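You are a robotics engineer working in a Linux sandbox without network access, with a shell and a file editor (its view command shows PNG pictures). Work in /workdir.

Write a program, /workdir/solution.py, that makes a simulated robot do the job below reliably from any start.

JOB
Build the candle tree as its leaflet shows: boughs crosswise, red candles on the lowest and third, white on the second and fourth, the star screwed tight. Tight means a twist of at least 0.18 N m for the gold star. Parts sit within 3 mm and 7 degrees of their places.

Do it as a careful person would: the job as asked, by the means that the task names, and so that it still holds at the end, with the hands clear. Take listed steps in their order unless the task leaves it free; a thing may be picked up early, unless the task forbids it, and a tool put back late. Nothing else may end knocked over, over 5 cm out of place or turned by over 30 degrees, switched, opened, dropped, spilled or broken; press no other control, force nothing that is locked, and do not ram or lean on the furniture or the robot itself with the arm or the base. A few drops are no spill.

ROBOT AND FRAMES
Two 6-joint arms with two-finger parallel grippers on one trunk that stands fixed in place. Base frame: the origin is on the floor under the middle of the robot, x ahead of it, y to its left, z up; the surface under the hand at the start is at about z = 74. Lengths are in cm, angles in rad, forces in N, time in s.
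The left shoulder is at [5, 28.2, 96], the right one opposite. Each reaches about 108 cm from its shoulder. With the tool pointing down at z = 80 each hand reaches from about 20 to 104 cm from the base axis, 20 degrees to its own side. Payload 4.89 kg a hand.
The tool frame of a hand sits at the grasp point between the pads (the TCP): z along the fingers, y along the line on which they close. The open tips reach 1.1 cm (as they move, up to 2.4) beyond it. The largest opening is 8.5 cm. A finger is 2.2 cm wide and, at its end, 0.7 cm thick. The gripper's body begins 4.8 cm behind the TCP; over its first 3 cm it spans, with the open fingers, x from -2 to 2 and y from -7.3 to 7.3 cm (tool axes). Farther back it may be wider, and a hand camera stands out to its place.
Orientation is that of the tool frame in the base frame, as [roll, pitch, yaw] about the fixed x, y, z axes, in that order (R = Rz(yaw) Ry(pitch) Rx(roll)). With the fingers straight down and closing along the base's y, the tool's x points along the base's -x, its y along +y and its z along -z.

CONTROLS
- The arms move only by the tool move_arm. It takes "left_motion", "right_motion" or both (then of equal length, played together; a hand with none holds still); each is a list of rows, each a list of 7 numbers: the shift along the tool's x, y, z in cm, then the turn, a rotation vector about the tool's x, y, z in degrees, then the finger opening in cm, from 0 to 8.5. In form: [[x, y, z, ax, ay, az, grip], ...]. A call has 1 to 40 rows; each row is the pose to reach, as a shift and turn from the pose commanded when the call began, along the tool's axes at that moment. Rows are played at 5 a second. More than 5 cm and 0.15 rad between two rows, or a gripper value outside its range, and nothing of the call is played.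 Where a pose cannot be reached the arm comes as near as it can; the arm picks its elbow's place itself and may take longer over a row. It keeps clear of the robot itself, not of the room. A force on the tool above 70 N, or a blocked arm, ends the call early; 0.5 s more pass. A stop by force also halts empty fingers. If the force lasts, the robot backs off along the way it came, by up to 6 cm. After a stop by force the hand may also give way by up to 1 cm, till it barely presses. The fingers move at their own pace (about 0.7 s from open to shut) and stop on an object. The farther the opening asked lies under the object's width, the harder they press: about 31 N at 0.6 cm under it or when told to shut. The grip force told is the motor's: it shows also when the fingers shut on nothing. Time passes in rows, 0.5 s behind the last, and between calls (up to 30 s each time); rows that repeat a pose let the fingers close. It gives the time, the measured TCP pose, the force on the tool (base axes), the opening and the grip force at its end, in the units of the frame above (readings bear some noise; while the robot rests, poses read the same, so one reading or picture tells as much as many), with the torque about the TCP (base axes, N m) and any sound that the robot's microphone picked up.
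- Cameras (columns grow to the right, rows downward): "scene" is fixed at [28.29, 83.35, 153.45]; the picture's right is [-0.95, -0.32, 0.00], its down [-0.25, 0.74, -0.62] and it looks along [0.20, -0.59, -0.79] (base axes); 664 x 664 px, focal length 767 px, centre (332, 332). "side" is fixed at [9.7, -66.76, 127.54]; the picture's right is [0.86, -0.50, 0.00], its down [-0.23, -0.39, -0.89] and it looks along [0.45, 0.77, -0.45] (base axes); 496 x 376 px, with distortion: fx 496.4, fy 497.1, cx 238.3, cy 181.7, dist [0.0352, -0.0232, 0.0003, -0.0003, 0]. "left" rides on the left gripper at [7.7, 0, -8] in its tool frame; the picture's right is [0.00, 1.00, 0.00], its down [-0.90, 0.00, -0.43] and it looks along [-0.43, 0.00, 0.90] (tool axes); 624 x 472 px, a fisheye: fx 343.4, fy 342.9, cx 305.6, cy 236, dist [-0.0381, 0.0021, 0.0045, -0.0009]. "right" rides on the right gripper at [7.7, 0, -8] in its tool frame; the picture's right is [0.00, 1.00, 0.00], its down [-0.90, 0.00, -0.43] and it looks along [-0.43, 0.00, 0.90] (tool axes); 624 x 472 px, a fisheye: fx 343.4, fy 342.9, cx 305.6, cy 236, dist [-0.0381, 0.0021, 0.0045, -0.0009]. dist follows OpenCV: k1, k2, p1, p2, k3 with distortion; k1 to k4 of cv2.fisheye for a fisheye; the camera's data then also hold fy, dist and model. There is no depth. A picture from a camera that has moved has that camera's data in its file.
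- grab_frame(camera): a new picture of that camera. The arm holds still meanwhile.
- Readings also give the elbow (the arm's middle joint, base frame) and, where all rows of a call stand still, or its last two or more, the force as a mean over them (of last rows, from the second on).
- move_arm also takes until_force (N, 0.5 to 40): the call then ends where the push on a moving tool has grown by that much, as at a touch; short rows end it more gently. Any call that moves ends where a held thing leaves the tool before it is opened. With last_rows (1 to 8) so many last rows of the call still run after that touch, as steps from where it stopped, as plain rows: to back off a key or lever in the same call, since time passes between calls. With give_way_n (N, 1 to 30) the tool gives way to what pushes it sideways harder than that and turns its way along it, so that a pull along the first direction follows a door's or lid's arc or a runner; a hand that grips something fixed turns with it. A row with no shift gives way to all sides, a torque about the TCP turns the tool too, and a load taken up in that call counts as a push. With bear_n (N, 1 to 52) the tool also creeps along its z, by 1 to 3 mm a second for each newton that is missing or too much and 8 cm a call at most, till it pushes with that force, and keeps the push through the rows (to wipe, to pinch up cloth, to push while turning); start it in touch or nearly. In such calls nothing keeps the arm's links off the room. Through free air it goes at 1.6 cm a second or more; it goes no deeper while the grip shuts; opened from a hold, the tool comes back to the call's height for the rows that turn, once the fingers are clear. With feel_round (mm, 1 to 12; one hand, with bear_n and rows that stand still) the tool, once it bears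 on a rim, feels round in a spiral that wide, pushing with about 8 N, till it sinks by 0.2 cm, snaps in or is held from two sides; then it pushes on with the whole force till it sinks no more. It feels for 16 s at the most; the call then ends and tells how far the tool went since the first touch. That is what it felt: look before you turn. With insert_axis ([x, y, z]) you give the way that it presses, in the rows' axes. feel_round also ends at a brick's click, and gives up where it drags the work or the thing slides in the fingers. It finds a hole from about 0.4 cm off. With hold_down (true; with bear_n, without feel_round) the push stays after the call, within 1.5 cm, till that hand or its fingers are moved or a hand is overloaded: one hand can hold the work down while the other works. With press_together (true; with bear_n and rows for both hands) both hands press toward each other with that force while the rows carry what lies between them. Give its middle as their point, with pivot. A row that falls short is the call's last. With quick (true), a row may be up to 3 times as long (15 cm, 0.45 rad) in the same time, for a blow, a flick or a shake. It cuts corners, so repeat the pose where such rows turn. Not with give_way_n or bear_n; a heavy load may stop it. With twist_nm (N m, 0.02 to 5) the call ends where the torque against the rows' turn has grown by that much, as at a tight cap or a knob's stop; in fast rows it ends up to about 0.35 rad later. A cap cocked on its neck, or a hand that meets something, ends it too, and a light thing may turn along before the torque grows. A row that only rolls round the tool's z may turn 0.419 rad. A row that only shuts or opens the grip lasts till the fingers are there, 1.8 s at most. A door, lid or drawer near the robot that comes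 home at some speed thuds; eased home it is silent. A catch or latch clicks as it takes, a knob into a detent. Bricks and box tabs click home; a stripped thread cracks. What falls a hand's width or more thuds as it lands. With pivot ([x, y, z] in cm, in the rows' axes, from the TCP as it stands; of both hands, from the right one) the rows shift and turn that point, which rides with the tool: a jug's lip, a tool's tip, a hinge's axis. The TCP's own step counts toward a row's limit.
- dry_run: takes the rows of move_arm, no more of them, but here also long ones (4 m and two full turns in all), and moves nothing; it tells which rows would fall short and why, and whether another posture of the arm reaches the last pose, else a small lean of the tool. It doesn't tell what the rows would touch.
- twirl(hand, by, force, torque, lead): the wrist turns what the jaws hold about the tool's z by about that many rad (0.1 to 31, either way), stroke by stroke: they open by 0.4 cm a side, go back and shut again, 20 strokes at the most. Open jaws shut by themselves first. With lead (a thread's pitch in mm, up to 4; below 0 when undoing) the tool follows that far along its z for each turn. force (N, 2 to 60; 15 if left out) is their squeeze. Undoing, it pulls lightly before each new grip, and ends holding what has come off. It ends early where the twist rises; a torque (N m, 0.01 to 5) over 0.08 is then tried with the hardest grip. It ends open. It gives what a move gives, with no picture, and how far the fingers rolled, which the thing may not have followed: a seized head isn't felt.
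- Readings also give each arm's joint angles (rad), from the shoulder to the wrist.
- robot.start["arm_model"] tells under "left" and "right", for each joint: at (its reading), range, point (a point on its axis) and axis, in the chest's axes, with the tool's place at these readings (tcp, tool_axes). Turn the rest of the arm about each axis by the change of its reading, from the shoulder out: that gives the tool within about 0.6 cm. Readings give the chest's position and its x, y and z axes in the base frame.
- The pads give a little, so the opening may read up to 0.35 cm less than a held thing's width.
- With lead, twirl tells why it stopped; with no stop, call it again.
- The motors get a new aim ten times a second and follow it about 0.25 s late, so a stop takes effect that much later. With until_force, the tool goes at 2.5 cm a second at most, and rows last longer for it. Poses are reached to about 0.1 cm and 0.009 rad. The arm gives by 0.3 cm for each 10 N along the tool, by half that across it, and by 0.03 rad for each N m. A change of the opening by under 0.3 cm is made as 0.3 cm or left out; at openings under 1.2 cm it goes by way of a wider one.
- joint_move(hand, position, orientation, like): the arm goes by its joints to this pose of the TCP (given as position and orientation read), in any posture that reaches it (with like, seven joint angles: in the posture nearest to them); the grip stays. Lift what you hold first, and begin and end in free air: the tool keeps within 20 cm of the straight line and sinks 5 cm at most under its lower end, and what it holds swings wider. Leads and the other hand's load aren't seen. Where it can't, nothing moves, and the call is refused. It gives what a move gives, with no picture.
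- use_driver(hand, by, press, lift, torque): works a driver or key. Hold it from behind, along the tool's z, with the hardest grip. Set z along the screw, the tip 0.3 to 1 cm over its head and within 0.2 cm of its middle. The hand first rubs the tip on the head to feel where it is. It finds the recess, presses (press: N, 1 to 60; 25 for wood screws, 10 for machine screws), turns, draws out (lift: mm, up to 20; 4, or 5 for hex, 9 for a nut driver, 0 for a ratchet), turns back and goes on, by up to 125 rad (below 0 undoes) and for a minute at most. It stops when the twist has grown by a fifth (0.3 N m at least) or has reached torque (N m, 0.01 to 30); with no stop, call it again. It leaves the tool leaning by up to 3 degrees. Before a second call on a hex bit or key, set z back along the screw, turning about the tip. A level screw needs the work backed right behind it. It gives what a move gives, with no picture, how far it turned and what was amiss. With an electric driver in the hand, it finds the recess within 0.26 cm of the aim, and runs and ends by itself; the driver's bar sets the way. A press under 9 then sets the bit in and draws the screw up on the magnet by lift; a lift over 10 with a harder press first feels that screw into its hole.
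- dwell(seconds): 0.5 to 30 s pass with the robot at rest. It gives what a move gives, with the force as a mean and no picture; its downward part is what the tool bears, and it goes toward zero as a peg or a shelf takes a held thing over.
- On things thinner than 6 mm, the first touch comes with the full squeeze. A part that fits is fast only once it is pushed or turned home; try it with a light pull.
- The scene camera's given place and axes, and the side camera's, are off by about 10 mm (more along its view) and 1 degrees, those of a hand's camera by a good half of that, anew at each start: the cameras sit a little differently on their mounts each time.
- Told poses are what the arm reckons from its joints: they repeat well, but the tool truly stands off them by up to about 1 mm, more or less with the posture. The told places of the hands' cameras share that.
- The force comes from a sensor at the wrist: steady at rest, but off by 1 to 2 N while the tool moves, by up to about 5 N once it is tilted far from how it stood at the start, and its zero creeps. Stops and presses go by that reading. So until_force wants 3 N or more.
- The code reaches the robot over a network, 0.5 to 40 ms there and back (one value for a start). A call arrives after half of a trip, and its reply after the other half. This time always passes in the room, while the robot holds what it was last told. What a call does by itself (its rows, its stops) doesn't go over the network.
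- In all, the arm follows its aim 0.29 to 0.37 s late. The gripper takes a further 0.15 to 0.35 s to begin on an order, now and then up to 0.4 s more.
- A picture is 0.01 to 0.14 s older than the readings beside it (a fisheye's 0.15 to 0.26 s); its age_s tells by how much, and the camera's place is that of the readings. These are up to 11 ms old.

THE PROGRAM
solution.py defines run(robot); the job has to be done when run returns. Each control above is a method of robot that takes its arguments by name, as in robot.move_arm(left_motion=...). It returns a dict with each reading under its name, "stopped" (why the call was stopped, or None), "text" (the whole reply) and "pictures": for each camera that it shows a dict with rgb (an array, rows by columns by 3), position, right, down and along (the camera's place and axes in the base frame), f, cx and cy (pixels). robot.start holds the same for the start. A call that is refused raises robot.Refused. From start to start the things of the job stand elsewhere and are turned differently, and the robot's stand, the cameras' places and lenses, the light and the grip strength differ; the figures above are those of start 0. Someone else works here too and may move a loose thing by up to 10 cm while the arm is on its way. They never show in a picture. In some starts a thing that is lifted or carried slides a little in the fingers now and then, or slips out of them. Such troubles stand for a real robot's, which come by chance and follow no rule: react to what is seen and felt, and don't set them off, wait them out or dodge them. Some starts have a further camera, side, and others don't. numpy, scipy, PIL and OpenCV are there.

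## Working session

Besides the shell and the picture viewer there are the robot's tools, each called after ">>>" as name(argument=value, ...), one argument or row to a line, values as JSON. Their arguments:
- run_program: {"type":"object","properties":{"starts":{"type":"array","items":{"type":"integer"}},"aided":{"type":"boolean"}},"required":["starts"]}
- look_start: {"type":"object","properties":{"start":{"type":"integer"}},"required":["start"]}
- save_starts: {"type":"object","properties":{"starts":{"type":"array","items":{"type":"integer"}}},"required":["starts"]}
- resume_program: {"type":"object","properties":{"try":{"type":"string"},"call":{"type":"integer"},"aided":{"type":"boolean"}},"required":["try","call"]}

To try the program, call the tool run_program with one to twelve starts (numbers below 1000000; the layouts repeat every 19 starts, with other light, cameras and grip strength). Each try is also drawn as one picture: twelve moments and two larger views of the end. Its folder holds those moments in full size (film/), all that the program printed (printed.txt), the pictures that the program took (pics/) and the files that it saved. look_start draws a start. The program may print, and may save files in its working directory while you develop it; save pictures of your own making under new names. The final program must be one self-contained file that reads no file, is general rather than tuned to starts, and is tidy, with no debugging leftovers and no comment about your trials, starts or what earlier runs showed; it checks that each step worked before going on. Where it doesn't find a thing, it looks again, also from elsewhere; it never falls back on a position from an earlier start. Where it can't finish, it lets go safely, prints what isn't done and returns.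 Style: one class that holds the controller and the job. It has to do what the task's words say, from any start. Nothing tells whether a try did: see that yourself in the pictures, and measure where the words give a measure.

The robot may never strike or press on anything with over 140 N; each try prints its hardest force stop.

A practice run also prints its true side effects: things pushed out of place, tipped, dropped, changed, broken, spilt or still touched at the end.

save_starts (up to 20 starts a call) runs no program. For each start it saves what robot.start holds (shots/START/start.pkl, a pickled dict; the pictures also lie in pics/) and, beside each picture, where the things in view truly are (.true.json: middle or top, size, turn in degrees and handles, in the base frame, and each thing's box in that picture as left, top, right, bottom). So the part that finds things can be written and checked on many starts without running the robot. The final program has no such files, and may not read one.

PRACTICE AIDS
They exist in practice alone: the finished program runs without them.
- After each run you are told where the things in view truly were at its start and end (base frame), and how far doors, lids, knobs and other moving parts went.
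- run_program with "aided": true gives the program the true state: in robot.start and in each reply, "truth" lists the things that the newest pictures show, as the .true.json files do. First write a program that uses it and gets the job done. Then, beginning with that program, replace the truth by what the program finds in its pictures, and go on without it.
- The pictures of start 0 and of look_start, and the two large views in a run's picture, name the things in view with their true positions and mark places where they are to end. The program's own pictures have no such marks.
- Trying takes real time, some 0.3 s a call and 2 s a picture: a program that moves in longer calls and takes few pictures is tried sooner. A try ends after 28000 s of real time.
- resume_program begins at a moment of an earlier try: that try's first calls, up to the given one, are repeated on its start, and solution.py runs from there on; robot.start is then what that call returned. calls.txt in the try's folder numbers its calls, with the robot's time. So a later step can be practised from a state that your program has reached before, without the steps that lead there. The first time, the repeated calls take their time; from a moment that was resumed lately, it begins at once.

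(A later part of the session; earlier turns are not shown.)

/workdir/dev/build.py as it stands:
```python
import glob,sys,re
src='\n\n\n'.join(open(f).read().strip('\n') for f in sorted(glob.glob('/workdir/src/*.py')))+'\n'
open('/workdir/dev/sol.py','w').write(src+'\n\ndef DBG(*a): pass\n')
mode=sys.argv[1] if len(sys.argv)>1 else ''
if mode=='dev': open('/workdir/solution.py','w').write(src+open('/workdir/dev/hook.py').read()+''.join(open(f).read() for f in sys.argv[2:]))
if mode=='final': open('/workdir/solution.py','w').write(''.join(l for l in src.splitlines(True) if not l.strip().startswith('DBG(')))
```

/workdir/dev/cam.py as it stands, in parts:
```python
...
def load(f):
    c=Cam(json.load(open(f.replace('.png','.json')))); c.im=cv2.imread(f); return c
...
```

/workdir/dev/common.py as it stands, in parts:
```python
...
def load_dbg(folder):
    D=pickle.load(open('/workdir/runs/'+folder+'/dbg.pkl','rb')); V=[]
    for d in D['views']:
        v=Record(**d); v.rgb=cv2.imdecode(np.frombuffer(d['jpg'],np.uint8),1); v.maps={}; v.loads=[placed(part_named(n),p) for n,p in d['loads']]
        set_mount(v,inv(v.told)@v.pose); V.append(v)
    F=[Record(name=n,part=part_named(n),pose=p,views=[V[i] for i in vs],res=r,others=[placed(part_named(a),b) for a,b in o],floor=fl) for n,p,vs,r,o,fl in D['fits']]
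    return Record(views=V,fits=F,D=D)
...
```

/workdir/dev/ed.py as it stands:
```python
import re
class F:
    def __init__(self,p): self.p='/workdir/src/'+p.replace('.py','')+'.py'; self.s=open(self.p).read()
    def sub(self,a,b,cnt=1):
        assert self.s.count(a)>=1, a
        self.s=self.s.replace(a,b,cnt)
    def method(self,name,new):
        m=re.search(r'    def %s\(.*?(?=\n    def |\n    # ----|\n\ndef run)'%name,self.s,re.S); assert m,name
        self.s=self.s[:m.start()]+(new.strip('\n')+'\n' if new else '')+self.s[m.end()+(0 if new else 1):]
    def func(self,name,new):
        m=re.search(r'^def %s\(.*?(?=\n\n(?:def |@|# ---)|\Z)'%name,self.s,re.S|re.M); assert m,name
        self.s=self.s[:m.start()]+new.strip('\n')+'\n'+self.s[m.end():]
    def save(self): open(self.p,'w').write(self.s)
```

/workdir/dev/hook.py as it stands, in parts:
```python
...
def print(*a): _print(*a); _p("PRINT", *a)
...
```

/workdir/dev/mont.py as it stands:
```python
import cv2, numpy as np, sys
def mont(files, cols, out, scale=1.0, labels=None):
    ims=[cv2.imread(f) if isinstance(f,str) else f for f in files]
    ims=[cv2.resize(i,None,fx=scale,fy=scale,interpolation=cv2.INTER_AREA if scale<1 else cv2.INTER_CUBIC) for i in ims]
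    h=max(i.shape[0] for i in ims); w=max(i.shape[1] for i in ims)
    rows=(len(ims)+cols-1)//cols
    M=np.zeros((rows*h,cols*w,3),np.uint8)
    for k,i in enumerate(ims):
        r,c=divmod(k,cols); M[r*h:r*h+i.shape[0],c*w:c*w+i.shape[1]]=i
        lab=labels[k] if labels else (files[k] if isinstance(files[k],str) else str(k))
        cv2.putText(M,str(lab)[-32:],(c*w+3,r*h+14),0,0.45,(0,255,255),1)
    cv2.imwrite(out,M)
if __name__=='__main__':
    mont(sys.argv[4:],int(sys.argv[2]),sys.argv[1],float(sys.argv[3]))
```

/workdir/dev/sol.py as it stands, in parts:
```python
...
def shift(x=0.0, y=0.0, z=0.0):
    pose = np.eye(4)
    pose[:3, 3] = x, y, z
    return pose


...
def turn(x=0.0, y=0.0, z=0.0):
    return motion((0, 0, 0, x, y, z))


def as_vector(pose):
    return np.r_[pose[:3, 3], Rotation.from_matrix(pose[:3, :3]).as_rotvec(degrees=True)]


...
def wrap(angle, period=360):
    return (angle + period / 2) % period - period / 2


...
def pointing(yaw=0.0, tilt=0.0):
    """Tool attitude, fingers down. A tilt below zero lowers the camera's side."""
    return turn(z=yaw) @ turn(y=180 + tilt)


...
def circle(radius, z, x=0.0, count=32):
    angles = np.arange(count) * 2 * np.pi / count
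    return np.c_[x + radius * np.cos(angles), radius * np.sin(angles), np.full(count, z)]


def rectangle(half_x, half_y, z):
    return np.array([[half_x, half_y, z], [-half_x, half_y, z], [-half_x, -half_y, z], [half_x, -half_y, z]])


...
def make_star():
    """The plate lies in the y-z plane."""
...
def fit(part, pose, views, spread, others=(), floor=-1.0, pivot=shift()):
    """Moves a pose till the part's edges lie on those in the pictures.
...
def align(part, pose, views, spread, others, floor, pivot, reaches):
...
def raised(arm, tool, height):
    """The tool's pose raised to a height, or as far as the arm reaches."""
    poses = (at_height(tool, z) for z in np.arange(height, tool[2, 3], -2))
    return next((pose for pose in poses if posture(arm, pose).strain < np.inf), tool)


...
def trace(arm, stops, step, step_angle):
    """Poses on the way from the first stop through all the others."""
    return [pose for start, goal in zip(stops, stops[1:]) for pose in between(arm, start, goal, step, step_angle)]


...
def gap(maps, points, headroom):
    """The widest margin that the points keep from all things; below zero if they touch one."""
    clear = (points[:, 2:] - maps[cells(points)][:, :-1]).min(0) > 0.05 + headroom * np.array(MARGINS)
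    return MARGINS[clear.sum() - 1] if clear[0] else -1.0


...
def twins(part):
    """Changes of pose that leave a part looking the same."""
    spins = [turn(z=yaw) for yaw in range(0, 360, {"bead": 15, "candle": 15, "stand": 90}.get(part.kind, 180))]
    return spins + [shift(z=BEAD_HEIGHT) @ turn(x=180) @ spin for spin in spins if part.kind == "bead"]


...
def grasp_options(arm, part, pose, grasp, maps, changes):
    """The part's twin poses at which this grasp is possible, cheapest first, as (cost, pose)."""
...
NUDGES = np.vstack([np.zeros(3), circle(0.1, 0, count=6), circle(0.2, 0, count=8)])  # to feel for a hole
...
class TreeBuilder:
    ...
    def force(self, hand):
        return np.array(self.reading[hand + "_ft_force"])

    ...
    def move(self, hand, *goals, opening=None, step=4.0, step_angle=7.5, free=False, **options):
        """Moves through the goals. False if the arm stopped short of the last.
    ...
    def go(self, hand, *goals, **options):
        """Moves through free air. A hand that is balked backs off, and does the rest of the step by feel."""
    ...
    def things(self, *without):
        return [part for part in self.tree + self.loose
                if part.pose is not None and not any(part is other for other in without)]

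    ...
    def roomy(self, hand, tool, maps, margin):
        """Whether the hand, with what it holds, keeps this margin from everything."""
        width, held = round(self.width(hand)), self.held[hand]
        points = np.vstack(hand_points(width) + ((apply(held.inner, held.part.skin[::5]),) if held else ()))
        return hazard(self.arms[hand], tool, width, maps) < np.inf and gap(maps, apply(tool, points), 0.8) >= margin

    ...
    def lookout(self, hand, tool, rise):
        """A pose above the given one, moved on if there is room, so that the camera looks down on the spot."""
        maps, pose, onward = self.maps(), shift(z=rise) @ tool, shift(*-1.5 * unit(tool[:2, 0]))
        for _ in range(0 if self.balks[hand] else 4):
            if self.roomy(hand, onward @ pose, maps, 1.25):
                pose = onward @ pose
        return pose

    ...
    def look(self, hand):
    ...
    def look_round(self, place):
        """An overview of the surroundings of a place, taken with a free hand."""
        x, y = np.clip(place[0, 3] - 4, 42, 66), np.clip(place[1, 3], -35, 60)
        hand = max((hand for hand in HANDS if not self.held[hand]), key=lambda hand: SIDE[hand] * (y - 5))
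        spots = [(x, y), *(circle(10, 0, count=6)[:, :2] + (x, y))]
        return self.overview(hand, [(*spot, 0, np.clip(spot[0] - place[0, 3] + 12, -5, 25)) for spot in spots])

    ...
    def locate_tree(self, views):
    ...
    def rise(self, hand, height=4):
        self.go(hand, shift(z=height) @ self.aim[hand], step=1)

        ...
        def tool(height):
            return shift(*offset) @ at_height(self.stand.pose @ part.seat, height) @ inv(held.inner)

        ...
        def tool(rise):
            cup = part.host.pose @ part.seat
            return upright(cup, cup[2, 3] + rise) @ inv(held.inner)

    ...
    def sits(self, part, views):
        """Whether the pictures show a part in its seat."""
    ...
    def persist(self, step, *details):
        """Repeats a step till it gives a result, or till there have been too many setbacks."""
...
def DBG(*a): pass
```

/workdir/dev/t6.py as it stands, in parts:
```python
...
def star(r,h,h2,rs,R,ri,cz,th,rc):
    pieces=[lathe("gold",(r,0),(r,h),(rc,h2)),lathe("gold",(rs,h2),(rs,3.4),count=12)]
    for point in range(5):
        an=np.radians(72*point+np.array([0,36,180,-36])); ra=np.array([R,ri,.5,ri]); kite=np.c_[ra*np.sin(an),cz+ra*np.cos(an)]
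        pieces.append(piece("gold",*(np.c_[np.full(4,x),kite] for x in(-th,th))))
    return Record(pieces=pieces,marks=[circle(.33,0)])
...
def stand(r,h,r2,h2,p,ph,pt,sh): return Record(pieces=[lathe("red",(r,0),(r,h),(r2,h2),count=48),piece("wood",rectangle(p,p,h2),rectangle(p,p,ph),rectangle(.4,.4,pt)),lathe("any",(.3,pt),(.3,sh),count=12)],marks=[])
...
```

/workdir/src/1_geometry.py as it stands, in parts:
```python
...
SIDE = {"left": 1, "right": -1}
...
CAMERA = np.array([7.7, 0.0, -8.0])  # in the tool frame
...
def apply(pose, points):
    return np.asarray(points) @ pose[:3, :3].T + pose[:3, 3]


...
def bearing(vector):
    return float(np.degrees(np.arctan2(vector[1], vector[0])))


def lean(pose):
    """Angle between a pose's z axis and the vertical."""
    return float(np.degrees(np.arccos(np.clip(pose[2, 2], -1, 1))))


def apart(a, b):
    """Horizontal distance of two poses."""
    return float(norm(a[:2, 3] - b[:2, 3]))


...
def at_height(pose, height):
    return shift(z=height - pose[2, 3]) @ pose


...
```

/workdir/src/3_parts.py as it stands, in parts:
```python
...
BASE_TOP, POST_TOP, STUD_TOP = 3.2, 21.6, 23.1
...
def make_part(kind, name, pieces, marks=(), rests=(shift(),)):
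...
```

View /tmp/m.png

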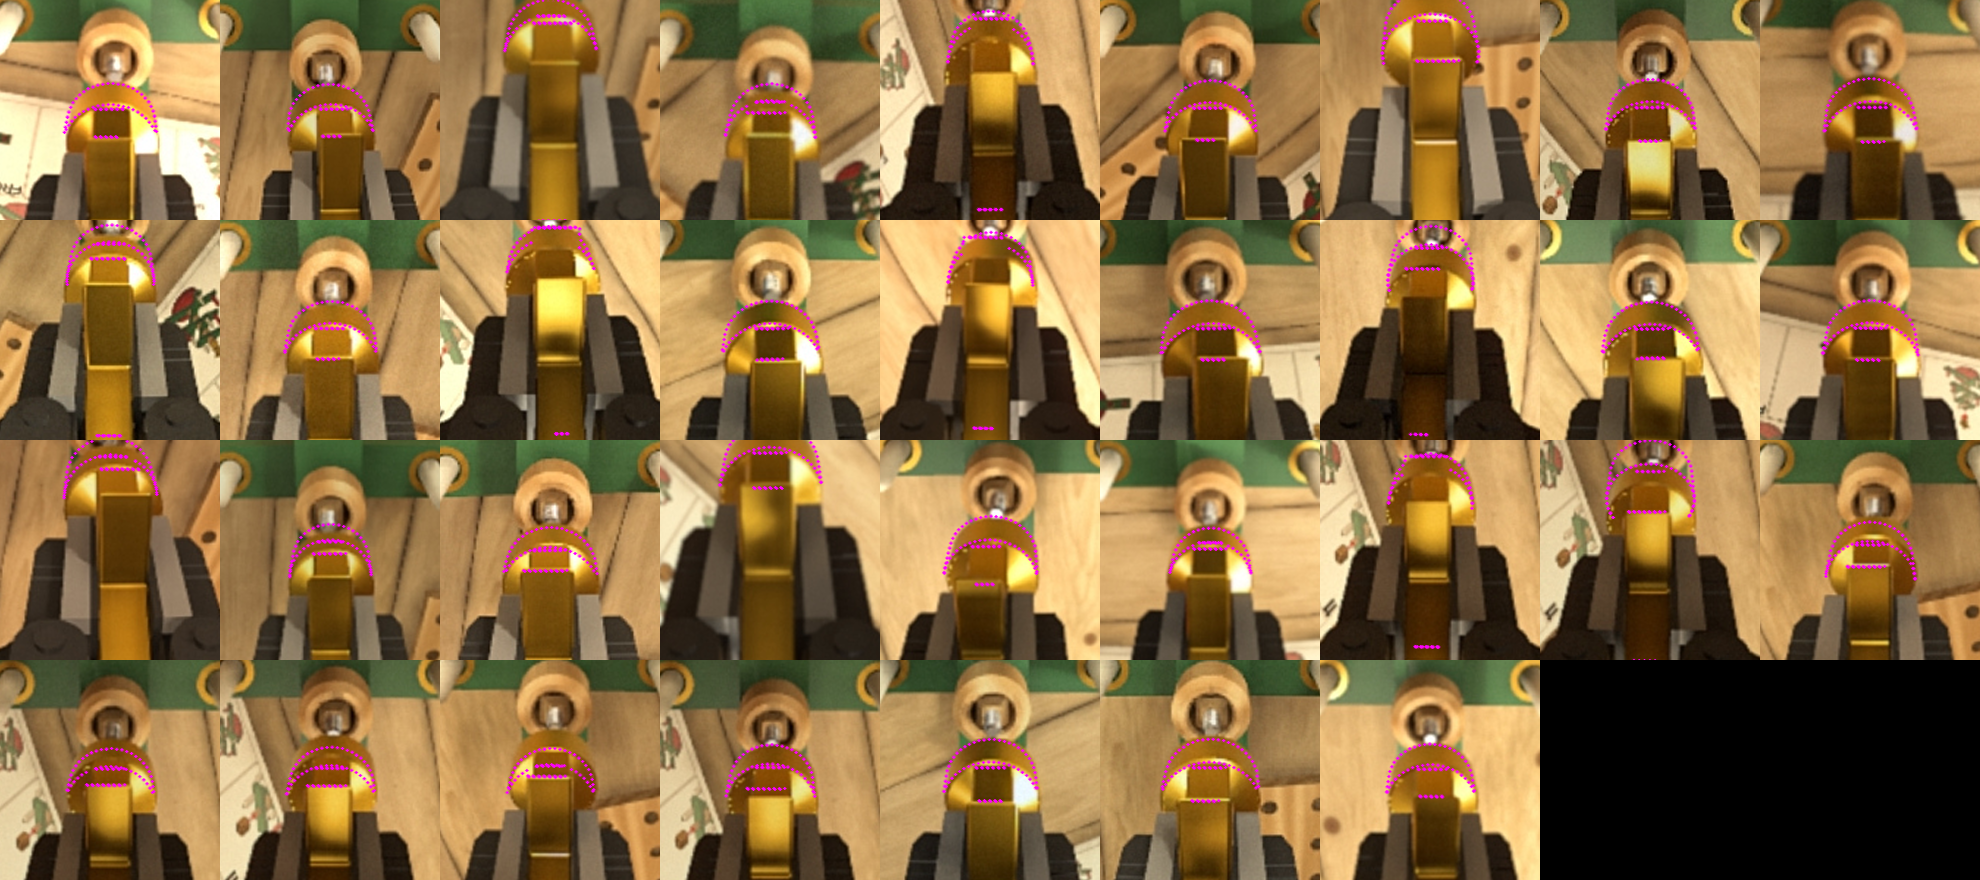

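```bash
cd /workdir/dev && cat > t_held.py <<'E'
from common import *
S=pickle.load(open('star_held.pkl','rb'))
plain=make_star(); star=make_star(); rim=make_star()
rim.marks+=[circle(1.35,1.4)]
star.marks+=[circle(1.35,1.4)]
for p in (1,2,3,4):
    a=np.radians(72*p); star.marks.append(rectangle(0.4,0.01,4.53+2.8*np.cos(a))+(0,2.8*np.sin(a),0))
ims=[];E=[]
for run,vv,pose,old,slide in S:
    v=Record(**vv); v.loads=[]
    nominal=v.tool@inv(shift(z=5.5)@pointing(90))
    if nominal[:,0]@pose[:,0]<0: nominal=nominal@turn(z=180)
    R=[fit(m,nominal,[v],sp,pivot=shift(z=4)) for m,sp in ((plain,(0.05,0.05,0.5,0.8,0.2,0.2)),(rim,(0.05,0.05,0.5,0.8,0.2,0.2)),(star,(0.05,0.05,0.5,0.8,0.2,0.2)))]
    R.append(align(star,R[0].pose,[v],(0.05,0.05,0.2,2,0.2,0.2),[],-1,shift(z=4),(6,4,3,3)))
    E.append([as_vector(inv(nominal)@r.pose)[2]+slide for r in R])
    print(run[:3]+run[9:],f'{-slide:.2f} old',as_vector(inv(nominal)@old)[[1,2,3]],'|',*[f'{r.score:.2f} {as_vector(inv(nominal)@r.pose)[[1,2,3]]}' for r in R[::3]])
print(np.mean(E,0),np.std(E,0),abs(np.array(E)).max(0))
E
OMP_NUM_THREADS=1 python t_held.py | sed 's/  */ /g'
```

```text
02317 -0.14 old [ 0.09 -0.04 0.9 ] | 0.79 [0.02 0.08 0.12] 0.86 [ 0.07 -0.02 0.98]
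02319 -0.09 old [-0.01 -0. -0.39] | 0.87 [-0. -0.01 -0.01] 0.88 [-0.02 -0.03 -0.28]
02320 -0.11 old [ 0.03 -0.09 -0.13] | 0.93 [ 0.01 -0.05 0.06] 0.89 [-0.04 -0.07 -0.6 ]
02322 -0.10 old [ 0. -0.01 -0.28] | 0.40 [ 0. -0.03 0.02] 0.68 [ 0.02 -0.03 0.18]
02330 0.04 old [0.03 0.04 0.34] | 0.87 [0.01 0.06 0.1 ] 0.81 [0.02 0.06 0.12]
02333 -0.14 old [0.07 0.02 1.13] | 0.72 [0.02 0.1 0.14] 0.83 [0.02 0.08 0.09]
02337 -0.51 old [-0.14 -0.57 -2.1 ] | 0.77 [-0.11 -0.53 -0.99] 0.83 [-0.21 -0.53 -2.15]
02412 -0.11 old [ 0.05 -0.05 -0.17] | 0.89 [0.01 0.02 0.06] 0.84 [-0.01 0.02 -0.16]
02429 -0.04 old [-0.07 -0.06 0.12] | 0.87 [-0.01 -0.14 -0.11] 0.82 [ 0. -0.17 0.22]
0245 0.04 old [-0.04 0. -0.22] | 0.81 [-0. -0.08 -0.03] 0.83 [-0.03 -0.11 -0.33]
0262 -0.01 old [ 0.02 -0.04 0.02] | 0.92 [ 0.01 -0.03 0.08] 0.86 [-0.05 0.01 -0.9 ]
02831 0.01 old [0.03 0.09 0.55] | 0.90 [0.01 0.14 0.08] 0.85 [0.01 0.12 0.02]
02834 -0.07 old [0.15 0.05 1.27] | 0.86 [0.02 0.3 0.15] 0.85 [ 0. 0.25 -0.11]
03415 -0.09 old [-0.02 -0.05 0.11] | 0.89 [ 0. -0.11 0.03] 0.87 [ 0.02 -0.17 0.31]
03425 -0.10 old [0.01 0.01 0.11] | 0.72 [-0. 0.03 -0.01] 0.79 [ 0.03 -0.03 0.46]
03429 0.04 old [0.07 0.02 0.34] | 0.91 [0.02 0.12 0.14] 0.86 [0.02 0.07 0.16]
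03434 -0.11 old [0.05 0.03 0.83] | 0.84 [0.01 0.09 0.09] 0.84 [0.02 0.03 0.19]
03636 -0.14 old [ 0.02 -0.1 -0.42] | 0.76 [ 0.01 -0.09 0.06] 0.83 [ 0.03 -0.13 0.37]
03638 0.03 old [-0.06 0.02 -0.6 ] | 0.76 [-0.01 -0.08 -0.07] 0.81 [-0.04 -0.09 -0.51]
03639 -0.03 old [-0.02 0.02 0.5 ] | 0.89 [ 0. -0.05 0.02] 0.89 [-0.02 -0.07 -0.31]
03640 -0.09 old [-0. -0.02 0.41] | 0.93 [ 0.01 -0.03 0.05] 0.83 [-0.02 -0.06 -0.26]
03641 -0.06 old [ 0.02 -0.17 0.18] | 0.90 [ 0.02 -0.17 0.12] 0.83 [ 0.04 -0.19 0.89]
03642 -0.14 old [-0.02 -0.09 0.02] | 0.95 [ 0. -0.13 0.02] 0.84 [-0.01 -0.17 0.01]
03648 -0.11 old [-0.04 -0.04 -0.24] | 0.80 [-0. -0.11 -0.01] 0.80 [-0.02 -0.14 -0.21]
03649 -0.39 old [-0.08 -0.07 -0.77] | 0.80 [-0. -0.25 -0.02] 0.79 [ 0.01 -0.31 0.25]
03649 -0.40 old [-0.13 -0.12 -1.42] | 0.80 [-0.02 -0.34 -0.12] 0.77 [-0.02 -0.4 -0.11]
03649 -0.80 old [-0.31 -0.27 -3.65] | 0.84 [0.01 0.41 0.05] 0.58 [-0.03 0.49 -0.63]
03649 -0.45 old [-0.18 -0.13 -1.82] | 0.78 [-0.02 -0.47 -0.14] 0.72 [-0.01 -0.51 0.12]
03649 -0.46 old [-0.27 -0.2 -2.92] | 0.84 [ 0.02 -0.9 0.22] 0.68 [ 0.09 -0.96 1.41]
03649 -0.83 old [-0.38 -0.31 -4.29] | 0.78 [ 0. 0.26 -0.01] 0.58 [0.06 0.36 0.75]
03649 -0.24 old [-0.08 -0.01 -1.79] | 0.77 [-0.01 -0.14 -0.05] 0.78 [-0.03 -0.17 -0.32]
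03653 -0.05 old [ 0.05 -0.01 0.64] | 0.86 [0.01 0.05 0.06] 0.87 [ 0.03 -0.01 0.45]
03656 -0.01 old [ 0. -0. 0.3] | 0.78 [ 0.01 -0.03 0.07] 0.83 [-0. -0.05 -0.1 ]
04235 -0.02 old [-0.03 0.03 1.05] | 0.92 [-0. -0.02 -0.04] 0.82 [-0.01 -0.04 -0.15]
[0.1 0.11 0.06 0.08] [0.29 0.23 0.23 0.32] [1.21 1.29 1.3 1.3 ]
```

```bash
cd /workdir/dev && cat > t_held.py <<'E'
from common import *
S=pickle.load(open('star_held.pkl','rb'))
rim=make_star()
rim.marks+=[circle(1.35,1.4)]
for sp in ((0.05,0.05,0.4,0.8,0.2,0.2),(0.05,0.05,0.3,1.0,0.2,0.2),):
  E=[]
  for run,vv,pose,old,slide in S:
    v=Record(**vv); v.loads=[]
    nominal=v.tool@inv(shift(z=5.5)@pointing(90))
    if nominal[:,0]@pose[:,0]<0: nominal=nominal@turn(z=180)
    R=[fit(rim,shift(z=dz)@nominal,[v],sp,pivot=shift(z=4)) for dz in (0,-0.7)]
    r=R[int(R[1].score>R[0].score+0.06)]
    E.append(as_vector(inv(nominal)@r.pose)[2]+slide)
    if abs(E[-1])>0.2 or slide>0.2: print(run[:3]+run[9:],f'{-slide:.2f}','|',*[f'{r.score:.2f} {as_vector(inv(nominal)@r.pose)[[1,2,3]]}' for r in R])
  print(np.mean(E,0),np.std(E,0),abs(np.array(E)).max(0))
E
OMP_NUM_THREADS=1 python t_held.py | sed 's/  */ /g'
```

```text
02322 -0.10 | 0.65 [0.08 1.14 0.58] 0.58 [ 0.04 -0.03 0.18]
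02333 -0.14 | 0.77 [0.03 0.07 0.24] 0.77 [0.06 0. 0.41]
02337 -0.51 | 0.72 [-0.12 -0.52 -1.04] 0.75 [-0.07 -0.64 -0.42]
02412 -0.11 | 0.90 [-0. 0.11 -0.11] 0.88 [0.03 0.06 0.01]
02831 0.01 | 0.89 [ 0. 0.25 -0.1 ] 0.89 [0.03 0.17 0.09]
02834 -0.07 | 0.83 [0.04 0.25 0.33] 0.80 [0.07 0.16 0.6 ]
03425 -0.10 | 0.79 [-0.01 0.11 -0.15] 0.76 [0.03 0.01 0.08]
03434 -0.11 | 0.83 [-0. 0.2 -0.15] 0.84 [0.03 0.13 0.03]
03649 -0.39 | 0.81 [-0.01 -0.25 -0.01] 0.79 [ 0.03 -0.35 0.23]
03649 -0.40 | 0.79 [-0.03 -0.23 -0.33] 0.77 [ 0.01 -0.48 0.2 ]
03649 -0.80 | 0.73 [-0.05 -0.62 -0.47] 0.77 [-0.04 -0.69 -0.31]
03649 -0.45 | 0.78 [-0.03 -0.42 -0.21] 0.78 [ 0.01 -0.57 0.06]
03649 -0.46 | 0.78 [-0.06 -0.5 -0.53] 0.74 [-0.03 -0.68 -0.03]
03649 -0.83 | 0.80 [-0.08 -0.76 -0.66] 0.80 [-0.08 -0.78 -0.43]
03649 -0.24 | 0.80 [-0. -0.14 -0. ] 0.79 [ 0.03 -0.24 0.25]
0.11542983543468012 0.22029360261115513 1.2399482101055206
02337 -0.51 | 0.72 [-0.13 -0.52 -1.13] 0.75 [-0.07 -0.65 -0.54]
02412 -0.11 | 0.90 [-0. 0.1 -0.13] 0.80 [ 0.08 -0.12 0.62]
02831 0.01 | 0.89 [ 0.01 0.23 -0.08] 0.85 [0.07 0.06 0.43]
02834 -0.07 | 0.83 [0.06 0.22 0.57] 0.81 [0.12 0.09 1.01]
03434 -0.11 | 0.83 [ 0. 0.19 -0.16] 0.80 [0.07 0.02 0.46]
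03649 -0.39 | 0.81 [-0.02 -0.18 -0.21] 0.77 [ 0.05 -0.39 0.45]
03649 -0.40 | 0.80 [-0.05 -0.21 -0.52] 0.77 [ 0.03 -0.51 0.34]
03649 -0.80 | 0.66 [-0.09 -0.55 -0.79] 0.77 [-0.05 -0.68 -0.46]
03649 -0.45 | 0.75 [-0.05 -0.35 -0.48] 0.77 [ 0.02 -0.58 0.14]
03649 -0.46 | 0.78 [-0.1 -0.42 -0.95] 0.74 [-0.03 -0.69 -0.04]
03649 -0.83 | 0.79 [-0.12 -0.68 -1.18] 0.80 [-0.09 -0.76 -0.66]
03649 -0.24 | 0.81 [-0.01 -0.13 -0.05] 0.78 [ 0.06 -0.29 0.5 ]
0.08833560349360958 0.0960538327362952 0.2967458162876184
```

```bash
cd /workdir && sed -n 128,232p runs/036_start42/log.txt | grep -v "^    look\|^     \|^    fit\|cand" | sed 's/  */ /g' | cut -c1-170; echo; sed -n 225,279p runs/036_start36/log.txt | grep -v "^    look\|^     \|^    fit\|cand" | sed 's/  */ /g' | cut -c1-170 | head -12
```

```text
 tree [0.04 0.01] 0.96 true None
 mv l t132 [64.71 18.06 25.1 ] e [-0.01 0. 0.03 -0.09 -0. 0.09] F [-0.2, -0.4, 0.3] w 0.00 
 mv l t133 [62.91 19.1 25.1 ] e [ 0.02 0. 0.03 0.02 -0.11 0.21] F [0.2, -0.3, -0.3] w 0.00 
 mv l t135 [62.91 17.02 25.1 ] e [ 0.02 0. 0.01 -0.09 -0.11 0.09] F [0.0, -0.2, -0.3] w 0.00 
post [55.79 17.96] 85.52 None
site [inf, inf]
costs [0.71 0.29 0.01 0.84 0.04 0.04] False
aside stand [54.84 20.27 0. ] 0.43
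 mv l t140 [62.9 17.02 29.42] e [ 0.01 0.08 0.01 -0.07 -0.09 0.07] F [0.1, -0.1, -0.5] w 0.00 
 mv l t143 [55.03 18.02 16.92] e [-1.9 -0.07 -1.47 0.71 1.76 -1.39] F [14.0, 0.2, 44.6] w 2.80 
 mv l t146 [55.03 18.02 22.69] e [ 1.88 -0.05 1.42 -0.4 -1.32 0.83] F [3.8, 0.2, 1.6] w 2.80 
PRINT Trying again: the left hand was stopped on its way.
 mv l t169 [37. 63. 38.] e [ 0.05 -0.14 -0.2 -0.72 -0.4 0.32] F [0.5, 0.1, -0.4] w 2.80 
 mv r t174 [62.46 14.11 30.1 ] e [ 0.04 -0.02 0.1 0.21 -0.11 -0. ] F [-1.0, -0.9, 0.3] w 0.00 
 tree [ 0.03 -0.07] 0.07 true None
 mv r t179 [ 37. -51. 38.] e [ 0.02 0. -0. -0.21 -0. 0.09] F [-0.4, 0.5, 0.6] w 0.00 
 mv l t201 [58.31 17.96 33.01] e [ 0.08 -0.03 -0.05 -0.06 -0.38 -0.2 ] F [-0.3, 0.5, 0.1] w 0.00 
 mv l t206 [66.65 17.96 32.01] e [ 0.12 -0.06 -0.1 0.03 -0.12 0.2 ] F [-0.4, -0.1, 0.0] w 0.00 
 mv l t212 [62.5 26.62 32.47] e [ 0.05 -0. -0.07 0.03 -0.05 -0.03] F [0.2, 0.2, 0.0] w 0.00 
 mv l t218 [54.07 26.62 33.61] e [-0.04 -0.06 0.02 -0.09 0.09 0.03] F [0.0, 0.3, 0.1] w 0.00 
 mv l t224 [49.77 17.96 34.27] e [ 0.03 -0.05 -0.01 0.21 -0.12 0.03] F [0.5, 0.4, -0.3] w 0.00 
 mv l t230 [54.07 9.3 33.61] e [ 0.04 -0.02 -0.04 -0.09 -0.02 0.03] F [-0.1, 0.6, 0.0] w 0.00 
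 mv l t235 [62.5 9.3 32.47] e [-0.01 -0.04 0.01 -0.08 0.01 -0.03] F [-0.4, 0.1, 0.3] w 0.00 
stock [] cpu 51
PRINT Trying again: the stand is not where it was.
 mv l t270 [37. 63. 38.] e [-0.03 -0.05 0.05 -0.03 0.29 -0.02] F [0.2, 0.0, -0.2] w 0.00 
 mv r t274 [53.69 10.48 30.1 ] e [ 0.03 -0.04 0.06 0.03 -0.23 0.08] F [-0.4, -0.5, 0.0] w 0.00 
 tree [0.04 0.03] 0.98 true None
 mv r t276 [54.94 10.51 25.1 ] e [ 0.03 -0.02 0.06 0.03 -0.23 0.08] F [-0.9, -0.3, 0.1] w 0.00 
 mv r t278 [53.14 11.55 25.1 ] e [-0.04 -0.03 -0.01 -0.09 0.11 0.08] F [-1.0, -0.3, -0.3] w 0.00 
 mv r t280 [53.14 9.47 25.1 ] e [-0.04 0.03 0.03 -0.09 0.29 0.14] F [-0.5, 0.2, -0.3] w 0.00 
post [49.9 17.22] -3.31 None
costs [0.71 0.01 0.01 0.84 0.04 0.04] False
costs [0.84 0.01 0.01 0.71 0.01 0.01] False
site [1.65, 1.5720868818567952]
 mv r t289 [ 37. -51. 38.] e [-0.1 -0.02 -0.01 -0.32 0. -0.09] F [-0.1, 0.0, -0.1] w 0.00 
plan 26 cm bough 12 ('left', 1.21, [array([ 61.96, 55.5 , 2.9 , -0.76, -29.99, -2.85]), array([ 50.05, 19.81, 6.1 , -24.37, -23. , -90.97])])
 mv l t311 [61.96 55.5 12.9 ] e [-0.09 0.02 0. 0.16 0.09 0.23] F [0.2, 0.7, 0.4] w 4.61 

locate 26 cm bough 0.97 0.99 0.98
 mv l t217 [54.3 33.67 12.9 ] e [ 0.04 0.05 0.03 -0.04 -0.03 -0.16] F [-0.4, -0.6, 0.9] w 4.60 
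 mv l t220 [54.3 33.67 6.9 ] e [ 0.04 -0.01 0. -0.13 0.09 -0.1 ] F [0.5, 0.3, 0.9] w 4.60 
locate 26 cm bough 0.94 0.95 0.94
 mv l t224 [54.34 33.66 2.9 ] e [-0.27 -0.01 -0.67 -0.25 0.09 -0.12] F [0.5, 0.3, 1.2] w 4.60 stopped in row 9 (left hand): the force 
 mv l t226 [54.35 33.66 9.9 ] e [ 0.01 0.02 -0.07 -0.07 0.07 -0.09] F [0.2, 0.6, 1.0] w 4.60 
 mv l t233 [56.85 33.66 33.01] e [ 0. -0.01 -0.07 -0.05 -0.09 0.09] F [-0.2, 0.2, 0.7] w 0.00 
 mv l t236 [65.19 33.66 32.01] e [-0.02 -0.15 0.03 -0.08 -0.12 -0.03] F [0.5, 0.4, 0.8] w 0.00 
 mv l t239 [61.04 42.32 32.47] e [0.03 0.07 0.01 0.08 0.12 0.03] F [0.6, 0.0, 0.9] w 0.00 
 mv l t241 [52.61 42.32 33.61] e [-0.06 0.01 -0.04 -0.09 -0.02 -0.02] F [0.1, 0.2, 0.0] w 0.00 
 mv l t244 [48.31 33.66 34.27] e [-0.01 0. 0.01 -0.32 -0.01 -0.09] F [-0.2, 0.7, -0.2] w 0.00 
 mv l t247 [52.61 25. 33.61] e [ 0.02 -0.05 0.01 0.03 -0.19 -0.09] F [0.2, 0.7, -0.1] w 0.00 
```

```bash
cd /workdir/dev && cat > e.py <<'E'
from ed import F
p=F('3_parts')
p.sub('''    return make_part("star", "star", pieces, [circle(0.33, 0)], (shift(-3.5, 0, 1.35) @ turn(y=96.7), shift()))''',
'''    rests = (shift(-3.5, 0, 1.35) @ turn(y=96.7), shift())
    return make_part("star", "star", pieces, [circle(0.33, 0), circle(1.35, 1.4)], rests)''')
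p.save()
j=F('6_job')
j.method('travel','''
    def travel(self, hand, goal, opening=None):
        """Goes up, across and down to the goal.

        The stand may have been moved, so an empty hand crosses above the post and comes down beside it by feel."""
        arm, maps, start = self.arms[hand], self.maps(), self.aim[hand]
        low = 0 if self.held[hand] or apart(start, goal) < 8 else STUD_TOP + 5
        step, hub = 3.0 if self.held[hand] else 4.5, shift(50, 22 * SIDE[hand], 30) @ pointing()
        for stops, margin, lowest in (([goal], 2.0, low), ([hub, goal], 2.0, low), ([goal], 0.25, 36)):
            line = [start] + trace(arm, [start] + stops, step - 0.1, 7.2)
            for height in np.arange(max(lowest, min(start[2, 3], goal[2, 3])), 48, 2.5):
                way = [raised(arm, tool, height) for tool in line]
                if not all(self.roomy(hand, tool, maps, margin) for tool in trace(arm, way, 2.3, 8)):
                    continue
                if opening not in (None, self.opening[hand]) and way[0] is not start:
                    self.go(hand, way.pop(0), step=step)
                if self.held[hand] or goal[2, 3] > STUD_TOP or apart(goal, self.stand.pose) > 22:
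                    return self.go(hand, *way, goal, opening=opening, step=step)
                self.go(hand, *way, opening=opening, step=step)
                return self.go(hand, goal, until_force=10)
        self.balks[hand] += 1
        raise RuntimeError(f"there is no free way for the {hand} hand")
''')
j.method('check_held','''
    def check_held(self, hand, view, swivel=3):
        """Measures how the held part sits in the fingers now; it can slide along them and swivel between them."""
        held = self.held[hand]
        grip, spread = inv(held.inner), (0.05, 0.05, 0.25, 0.2, swivel, 0.2)
        pivot = shift(*apply(grip, (0, 0, 1.5))) @ turn(z=bearing(grip[:, 1]) - 90)
        result = fit(held.part, view.tool @ held.inner, [view], spread, self.things(), pivot=pivot)
        DBG("held", self, hand, as_vector(inv(view.tool @ held.inner) @ result.pose), result)
        if result.score > 0.4:
            held.inner = inv(view.tool) @ result.pose
''')
j.method('crown','''
    def crown(self, hand):
        """Sets the held star on the stud, on which it sinks till the thread begins."""
        held = self.held[hand]

        def tool(height):
            return at_height(self.stand.pose @ held.part.seat, height) @ inv(held.inner)

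        self.travel(hand, self.lookout(hand, tool(STUD_TOP), 3))
        views = [self.look(hand)]
        self.locate_tree(views)
        self.go(hand, tool(STUD_TOP + 3))
        views.append(self.look(hand))
        self.check_held(hand, views[-1], swivel=0.8)
        self.locate_tree(views)
        for nudge in NUDGES:
            self.move(hand, shift(*nudge) @ tool(STUD_TOP + 0.6), step=0.5, until_force=8)
            touched = not self.move(hand, shift(*nudge) @ tool(POST_TOP - 0.3), step=0.1, until_force=4)
            height = (self.pose(hand) @ held.inner)[2, 3]
            DBG("star down", touched, nudge, height, self.force(hand))
            if touched and height < STUD_TOP - 0.5:
                return
            held.inner = held.inner @ shift(z=min(0, STUD_TOP + 0.1 - height))  # an early touch shows that it has slid
            self.go(hand, shift(*nudge) @ tool(STUD_TOP + 0.6), step=0.5)
        raise RuntimeError("the star does not go onto the stud")
''')
j.method('seat_options','''
    def seat_options(self, hand, part, seat, tool, width, maps):
        """The turns of a part in its seat at which the hand, holding it so, has room, cheapest first."""
        changes = [change for change in twins(part) if lean(change) < 1]
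        options, grasp = [], Record(tool=tool, opening=width + 1.2)
        for cost, pose in grasp_options(self.arms[hand], part, seat, grasp, maps, changes):
            change = inv(seat) @ pose
            if part.kind == "candle":
                sight = np.linspace(apply(pose @ tool, CAMERA), apply(seat, (0, 0, 2)), 30)
                cost += 0.5 * abs((change @ tool)[1, 1]) + 3 * (gap(maps, sight, 0) < 1.25)
            options.append((cost, change))
        return sorted(options, key=lambda option: option[0])
''')
j.sub('''        self.rise(hand, 6)
        if not (gripped and tight):
''','''        self.rise(hand, 6)
        if self.width_was_empty
        if not (gripped and tight):
''')
j.sub("        if self.width_was_empty\n","")
j.sub("if self.failures > 8:","if self.failures > 12:")
j.sub("for _ in range(24):","for _ in range(30):")
j.sub("if self.failures in (4, 6):","if self.failures in (4, 7, 10):")
j.save()
E
python e.py; grep -n "def apart" -A4 ../src/1_geometry.py; sed -n 60,102p ../src/3_parts.py | grep -A30 "def placed"
```

```text
73:def apart(a, b):
74-    """Horizontal distance of two poses."""
75-    return float(norm(a[:2, 3] - b[:2, 3]))
76-
77-
def placed(part, pose):
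    """A copy of the part at another pose."""
    return Record(**{**vars(part), "pose": pose})


def joined(parts):
    """The stand and what sits on it as one part."""
    if len(parts) == 1:
        return placed(parts[0], parts[0].pose)
    seats = [(part, inv(parts[0].pose) @ part.pose) for part in parts]
    pieces = [piece(item.colour, apply(seat, item.points)) for part, seat in seats for item in part.pieces]
    skin = np.vstack([apply(seat, part.skin) for part, seat in seats])
    return Record(**{**vars(parts[0]), "kind": "tree", "colour": "red and green", "pieces": pieces, "skin": skin})


def lying(part):
    """Whether a part that has to be held from its top lies on its side."""
    return part.kind in ("star", "candle") and lean(part.pose) > 45


def middle(part):
```

```bash
cd /workdir/dev && cat > e.py <<'E'
from ed import F
j=F('6_job')
j.sub('''        fits = [fit(star, star.pose @ turn(z=yaw), views, (0.1, 0.1, 0.2, 1, 1, 10)) for yaw in range(0, 180, 15)]
        yaw = bearing(max(fits, key=lambda result: result.score).pose[:, 0])
        DBG("staryaw", yaw, bearing(star.pose[:, 0]), [round(result.score, 2) for result in fits])
        for stroke in range(20):
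''','''        seen = max((fit(star, star.pose @ turn(z=yaw), views, (0.1, 0.1, 0.2, 1, 1, 10)) for yaw in range(0, 180, 15)),
                   key=lambda result: result.score)
        yaw = bearing(seen.pose[:, 0])
        DBG("staryaw", yaw, bearing(star.pose[:, 0]), seen.score)
        for _ in range(20):
''')
j.sub('DBG("stroke", stroke, ','DBG("stroke", _, ')
j.sub('''        self.rise(hand, 6)
        if not (gripped and tight):
''','''        self.rise(hand, 6)
        if not gripped and seen.score < 0.5:
            self.remount(star)
        if not (gripped and tight):
''')
j.sub('''        return result.score > 0.5 and norm(error[:3, 3]) < 0.35 and lean(error) < 6''',
'''        return result.score > 0.5 and norm(error[:3, 3]) < (0.9 if part.kind == "star" else 0.35) and lean(error) < 6''')
j.method('inspect','''
    def remount(self, part):
        """Puts back a part that has fallen off the tree."""
        self.tree = [other for other in self.tree if other is not part]
        self.loose.append(part)
        part.pose, part.last_seen = None, part.pose
        self.persist(self.add, part.name, part.host, part.seat)

    def inspect(self):
        """Looks the tree over and puts back any candle that has left its cup. True if all were in place."""
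        views = self.look_round(self.stand.pose)
        self.locate_tree(views)
        strays = [part for part in self.tree if part.kind == "candle" and not self.sits(part, views)]
        for part in strays:
            self.remount(part)
        return not strays
''')
j.save()
E
python e.py
cat > t_star.py <<'E'
from common import *
import glob
rows=[]
for run in ['036_start36','036_start38','036_start39','036_start40','036_start41','036_start49','036_start53','023_start22','023_start33']:
    D=load_dbg(run); last=None; out=[]
    for f in D.fits:
        if f.name!='star': continue
        key=tuple(v.number for v in f.views)
        if key==last: continue
        last=key; z=f.pose[2,3]
        if 21<z<23.5 and lean(f.pose)<10:
            R=[fit(f.part,f.pose@turn(z=y),f.views,(0.1,0.1,0.2,1,1,10)) for y in range(0,180,15)]
            b=max(R,key=lambda r:r.score); wrong=[r.score for r in R if abs(wrap(bearing(r.pose[:,0])-bearing(f.pose[:,0]),180))>10]
            out.append(f'YAW {wrap(bearing(b.pose[:,0])-bearing(f.pose[:,0]),180):.0f} {b.score:.2f}/{max(wrong,default=0):.2f}')
        elif z<24:
            sp=(0.7,0.7,0.7,6,6,6) if z<5 else (0.2,0.2,0.15,1,2,1)
            r=fit(f.part,f.pose,f.views,sp,f.others); d=as_vector(inv(f.res.pose)@r.pose)
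            out.append(f'{f.res.score:.2f}>{r.score:.2f} ({norm(d[:3]):.2f} {norm(d[3:]):.1f})')
    print(run,*out[:7],out[-1])
E
OMP_NUM_THREADS=1 python t_star.py & OMP_NUM_THREADS=1 timeout 560 python reg.py $(cat ALL) 2>&1 | tail -22 | cut -c1-150; wait
```

```text
012_start1 23 missing [] err 16 0.12
011_start0 23 missing [] err 16 0.18
015_start2 23 missing [] err 16 0.15
015_start3 23 missing [] err 16 0.12
017_start4 23 missing [] err 16 0.15
016_start5 23 missing [] err 16 0.21
019_start7 23 missing [] err 16 0.16
019_start6 23 missing [] err 16 0.24
019_start8 23 missing [] err 16 0.19
016_start9 23 missing [] err 16 0.14
019_start10 23 missing [] err 16 0.2
017_start11 23 missing [] err 16 0.14
019_start12 23 missing [] err 16 0.17
019_start13 23 missing [] err 16 0.29
023_start33 23 missing [] err 0 0
017_start15 23 missing [] err 16 0.16
017_start16 23 missing [] err 16 0.18
023_start17 23 missing [] err 0 0
023_start37 23 missing [] err 0 0Traceback (most recent call last):
  File "/workdir/dev/t_star.py", line 1, in <module>
    from common import *
  File "/workdir/dev/common.py", line 5, in <module>
    np.set_printoptions(precision=2,suppress=True,linewidth=200)
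    ^^
NameError: name 'np' is not defined
```

```bash
cd /workdir/dev && OMP_NUM_THREADS=1 python t_star.py
```

```text
036_start36 0.77>0.75 (0.06 0.8) 0.85>0.85 (0.01 0.1) 0.94>0.94 (0.07 0.2) 0.83>0.83 (0.04 0.1) 0.68>0.72 (0.02 0.0) 0.75>0.80 (0.04 0.1) YAW 0 0.83/0.40 YAW 0 0.83/0.40
036_start38 0.77>0.79 (0.04 1.6) 0.88>0.86 (0.06 1.9) 0.96>0.91 (0.06 1.1) 0.63>0.64 (0.06 0.4) 0.75>0.74 (0.01 0.7) 0.87>0.86 (0.07 4.9) 0.79>0.84 (0.10 4.2) YAW 0 0.89/0.46
036_start39 0.82>0.84 (0.07 1.1) 0.88>0.88 (0.02 0.2) 0.94>0.93 (0.07 0.2) 0.79>0.80 (0.03 0.9) 0.86>0.86 (0.02 0.3) 0.95>0.93 (0.13 0.4) 0.89>0.85 (0.13 0.6) YAW 0 0.91/0.52
036_start40 0.70>0.73 (0.08 1.9) 0.84>0.84 (0.00 0.5) 0.94>0.91 (0.05 0.4) 0.86>0.86 (0.11 0.3) 0.72>0.77 (0.02 0.1) 0.75>0.79 (0.03 0.1) YAW -0 0.84/0.48 YAW -0 0.84/0.48
036_start41 0.82>0.81 (0.06 0.6) 0.88>0.88 (0.00 0.1) 0.94>0.93 (0.01 0.2) 0.90>0.86 (0.02 0.1) 0.66>0.70 (0.01 0.1) 0.78>0.77 (0.04 0.2) YAW -0 0.80/0.48 YAW -0 0.80/0.48
036_start49 0.87>0.86 (0.00 0.2) 0.89>0.90 (0.02 0.3) 0.94>0.94 (0.18 0.5) 0.93>0.94 (0.19 0.6) 0.76>0.80 (0.01 0.1) 0.78>0.81 (0.01 0.1) 0.87>0.88 (0.17 0.1) YAW 0 0.87/0.48
036_start53 0.85>0.84 (0.11 1.0) 0.86>0.87 (0.01 0.3) 0.93>0.91 (0.03 0.2) 0.86>0.88 (0.03 0.8) 0.68>0.72 (0.01 0.2) 0.72>0.78 (0.02 0.2) YAW 1 0.83/0.49 YAW 1 0.83/0.49
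023_start22 0.85>0.86 (0.04 0.4) 0.88>0.88 (0.02 0.3) 0.92>0.92 (0.16 0.5) 0.84>0.82 (0.07 0.2) 0.75>0.78 (0.01 0.1) 0.72>0.73 (0.01 0.1) YAW 0 0.89/0.42 YAW 0 0.89/0.42
023_start33 0.70>0.71 (0.22 1.1) 0.84>0.85 (0.03 0.3) 0.95>0.96 (0.12 0.5) 0.88>0.85 (0.03 0.4) 0.52>0.59 (0.01 0.1) 0.51>0.61 (0.05 1.5) YAW 0 0.91/0.45 YAW 0 0.91/0.45
```

```bash
cd /workdir/dev && cat > t_star.py <<'E'
from common import *
for run in ['036_start36','036_start38','036_start39','036_start40','036_start41','036_start49','036_start53','023_start22','023_start33']:
    D=load_dbg(run); out=[]
    for f in D.fits:
        if f.name=='star' and len(f.views)==2 and f.pose[2,3]<5 and lean(f.pose)>45:
            r=fit(f.part,f.pose,f.views,(0.7,0.7,0.7,6,6,6),f.others)
            out.append(f'{f.res.pose[2,3]:.2f}>{r.pose[2,3]:.2f} lean {lean(f.res.pose):.1f}>{lean(r.pose):.1f} {as_vector(inv(f.res.pose)@r.pose)[:3]}')
    print(run,*out)
E
OMP_NUM_THREADS=1 python t_star.py
```

```text
036_start36 1.54>1.54 lean 98.0>97.9 [0.01 0.   0.  ]
036_start38 1.56>1.50 lean 99.1>97.7 [ 0.06 -0.   -0.  ] 1.56>1.55 lean 96.9>96.3 [ 0.01 -0.   -0.  ]
036_start39 1.57>1.55 lean 98.0>97.9 [0.02 0.   0.01] 1.63>1.61 lean 98.3>97.9 [ 0.02  0.   -0.01]
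036_start40 1.56>1.56 lean 98.2>97.8 [ 0.  0. -0.]
036_start41 1.40>1.40 lean 97.8>97.7 [ 0.  0. -0.]
036_start49 1.72>1.70 lean 98.5>98.2 [0.02 0.   0.  ]
036_start53 1.57>1.56 lean 96.5>96.2 [ 0.01  0.   -0.  ]
023_start22 1.64>1.62 lean 98.2>98.0 [ 0.02 -0.    0.  ]
023_start33 1.61>1.57 lean 98.1>97.8 [0.03 0.   0.01]
```

```bash
cd /workdir && python dev/build.py dev
```

```text
(no output)
```

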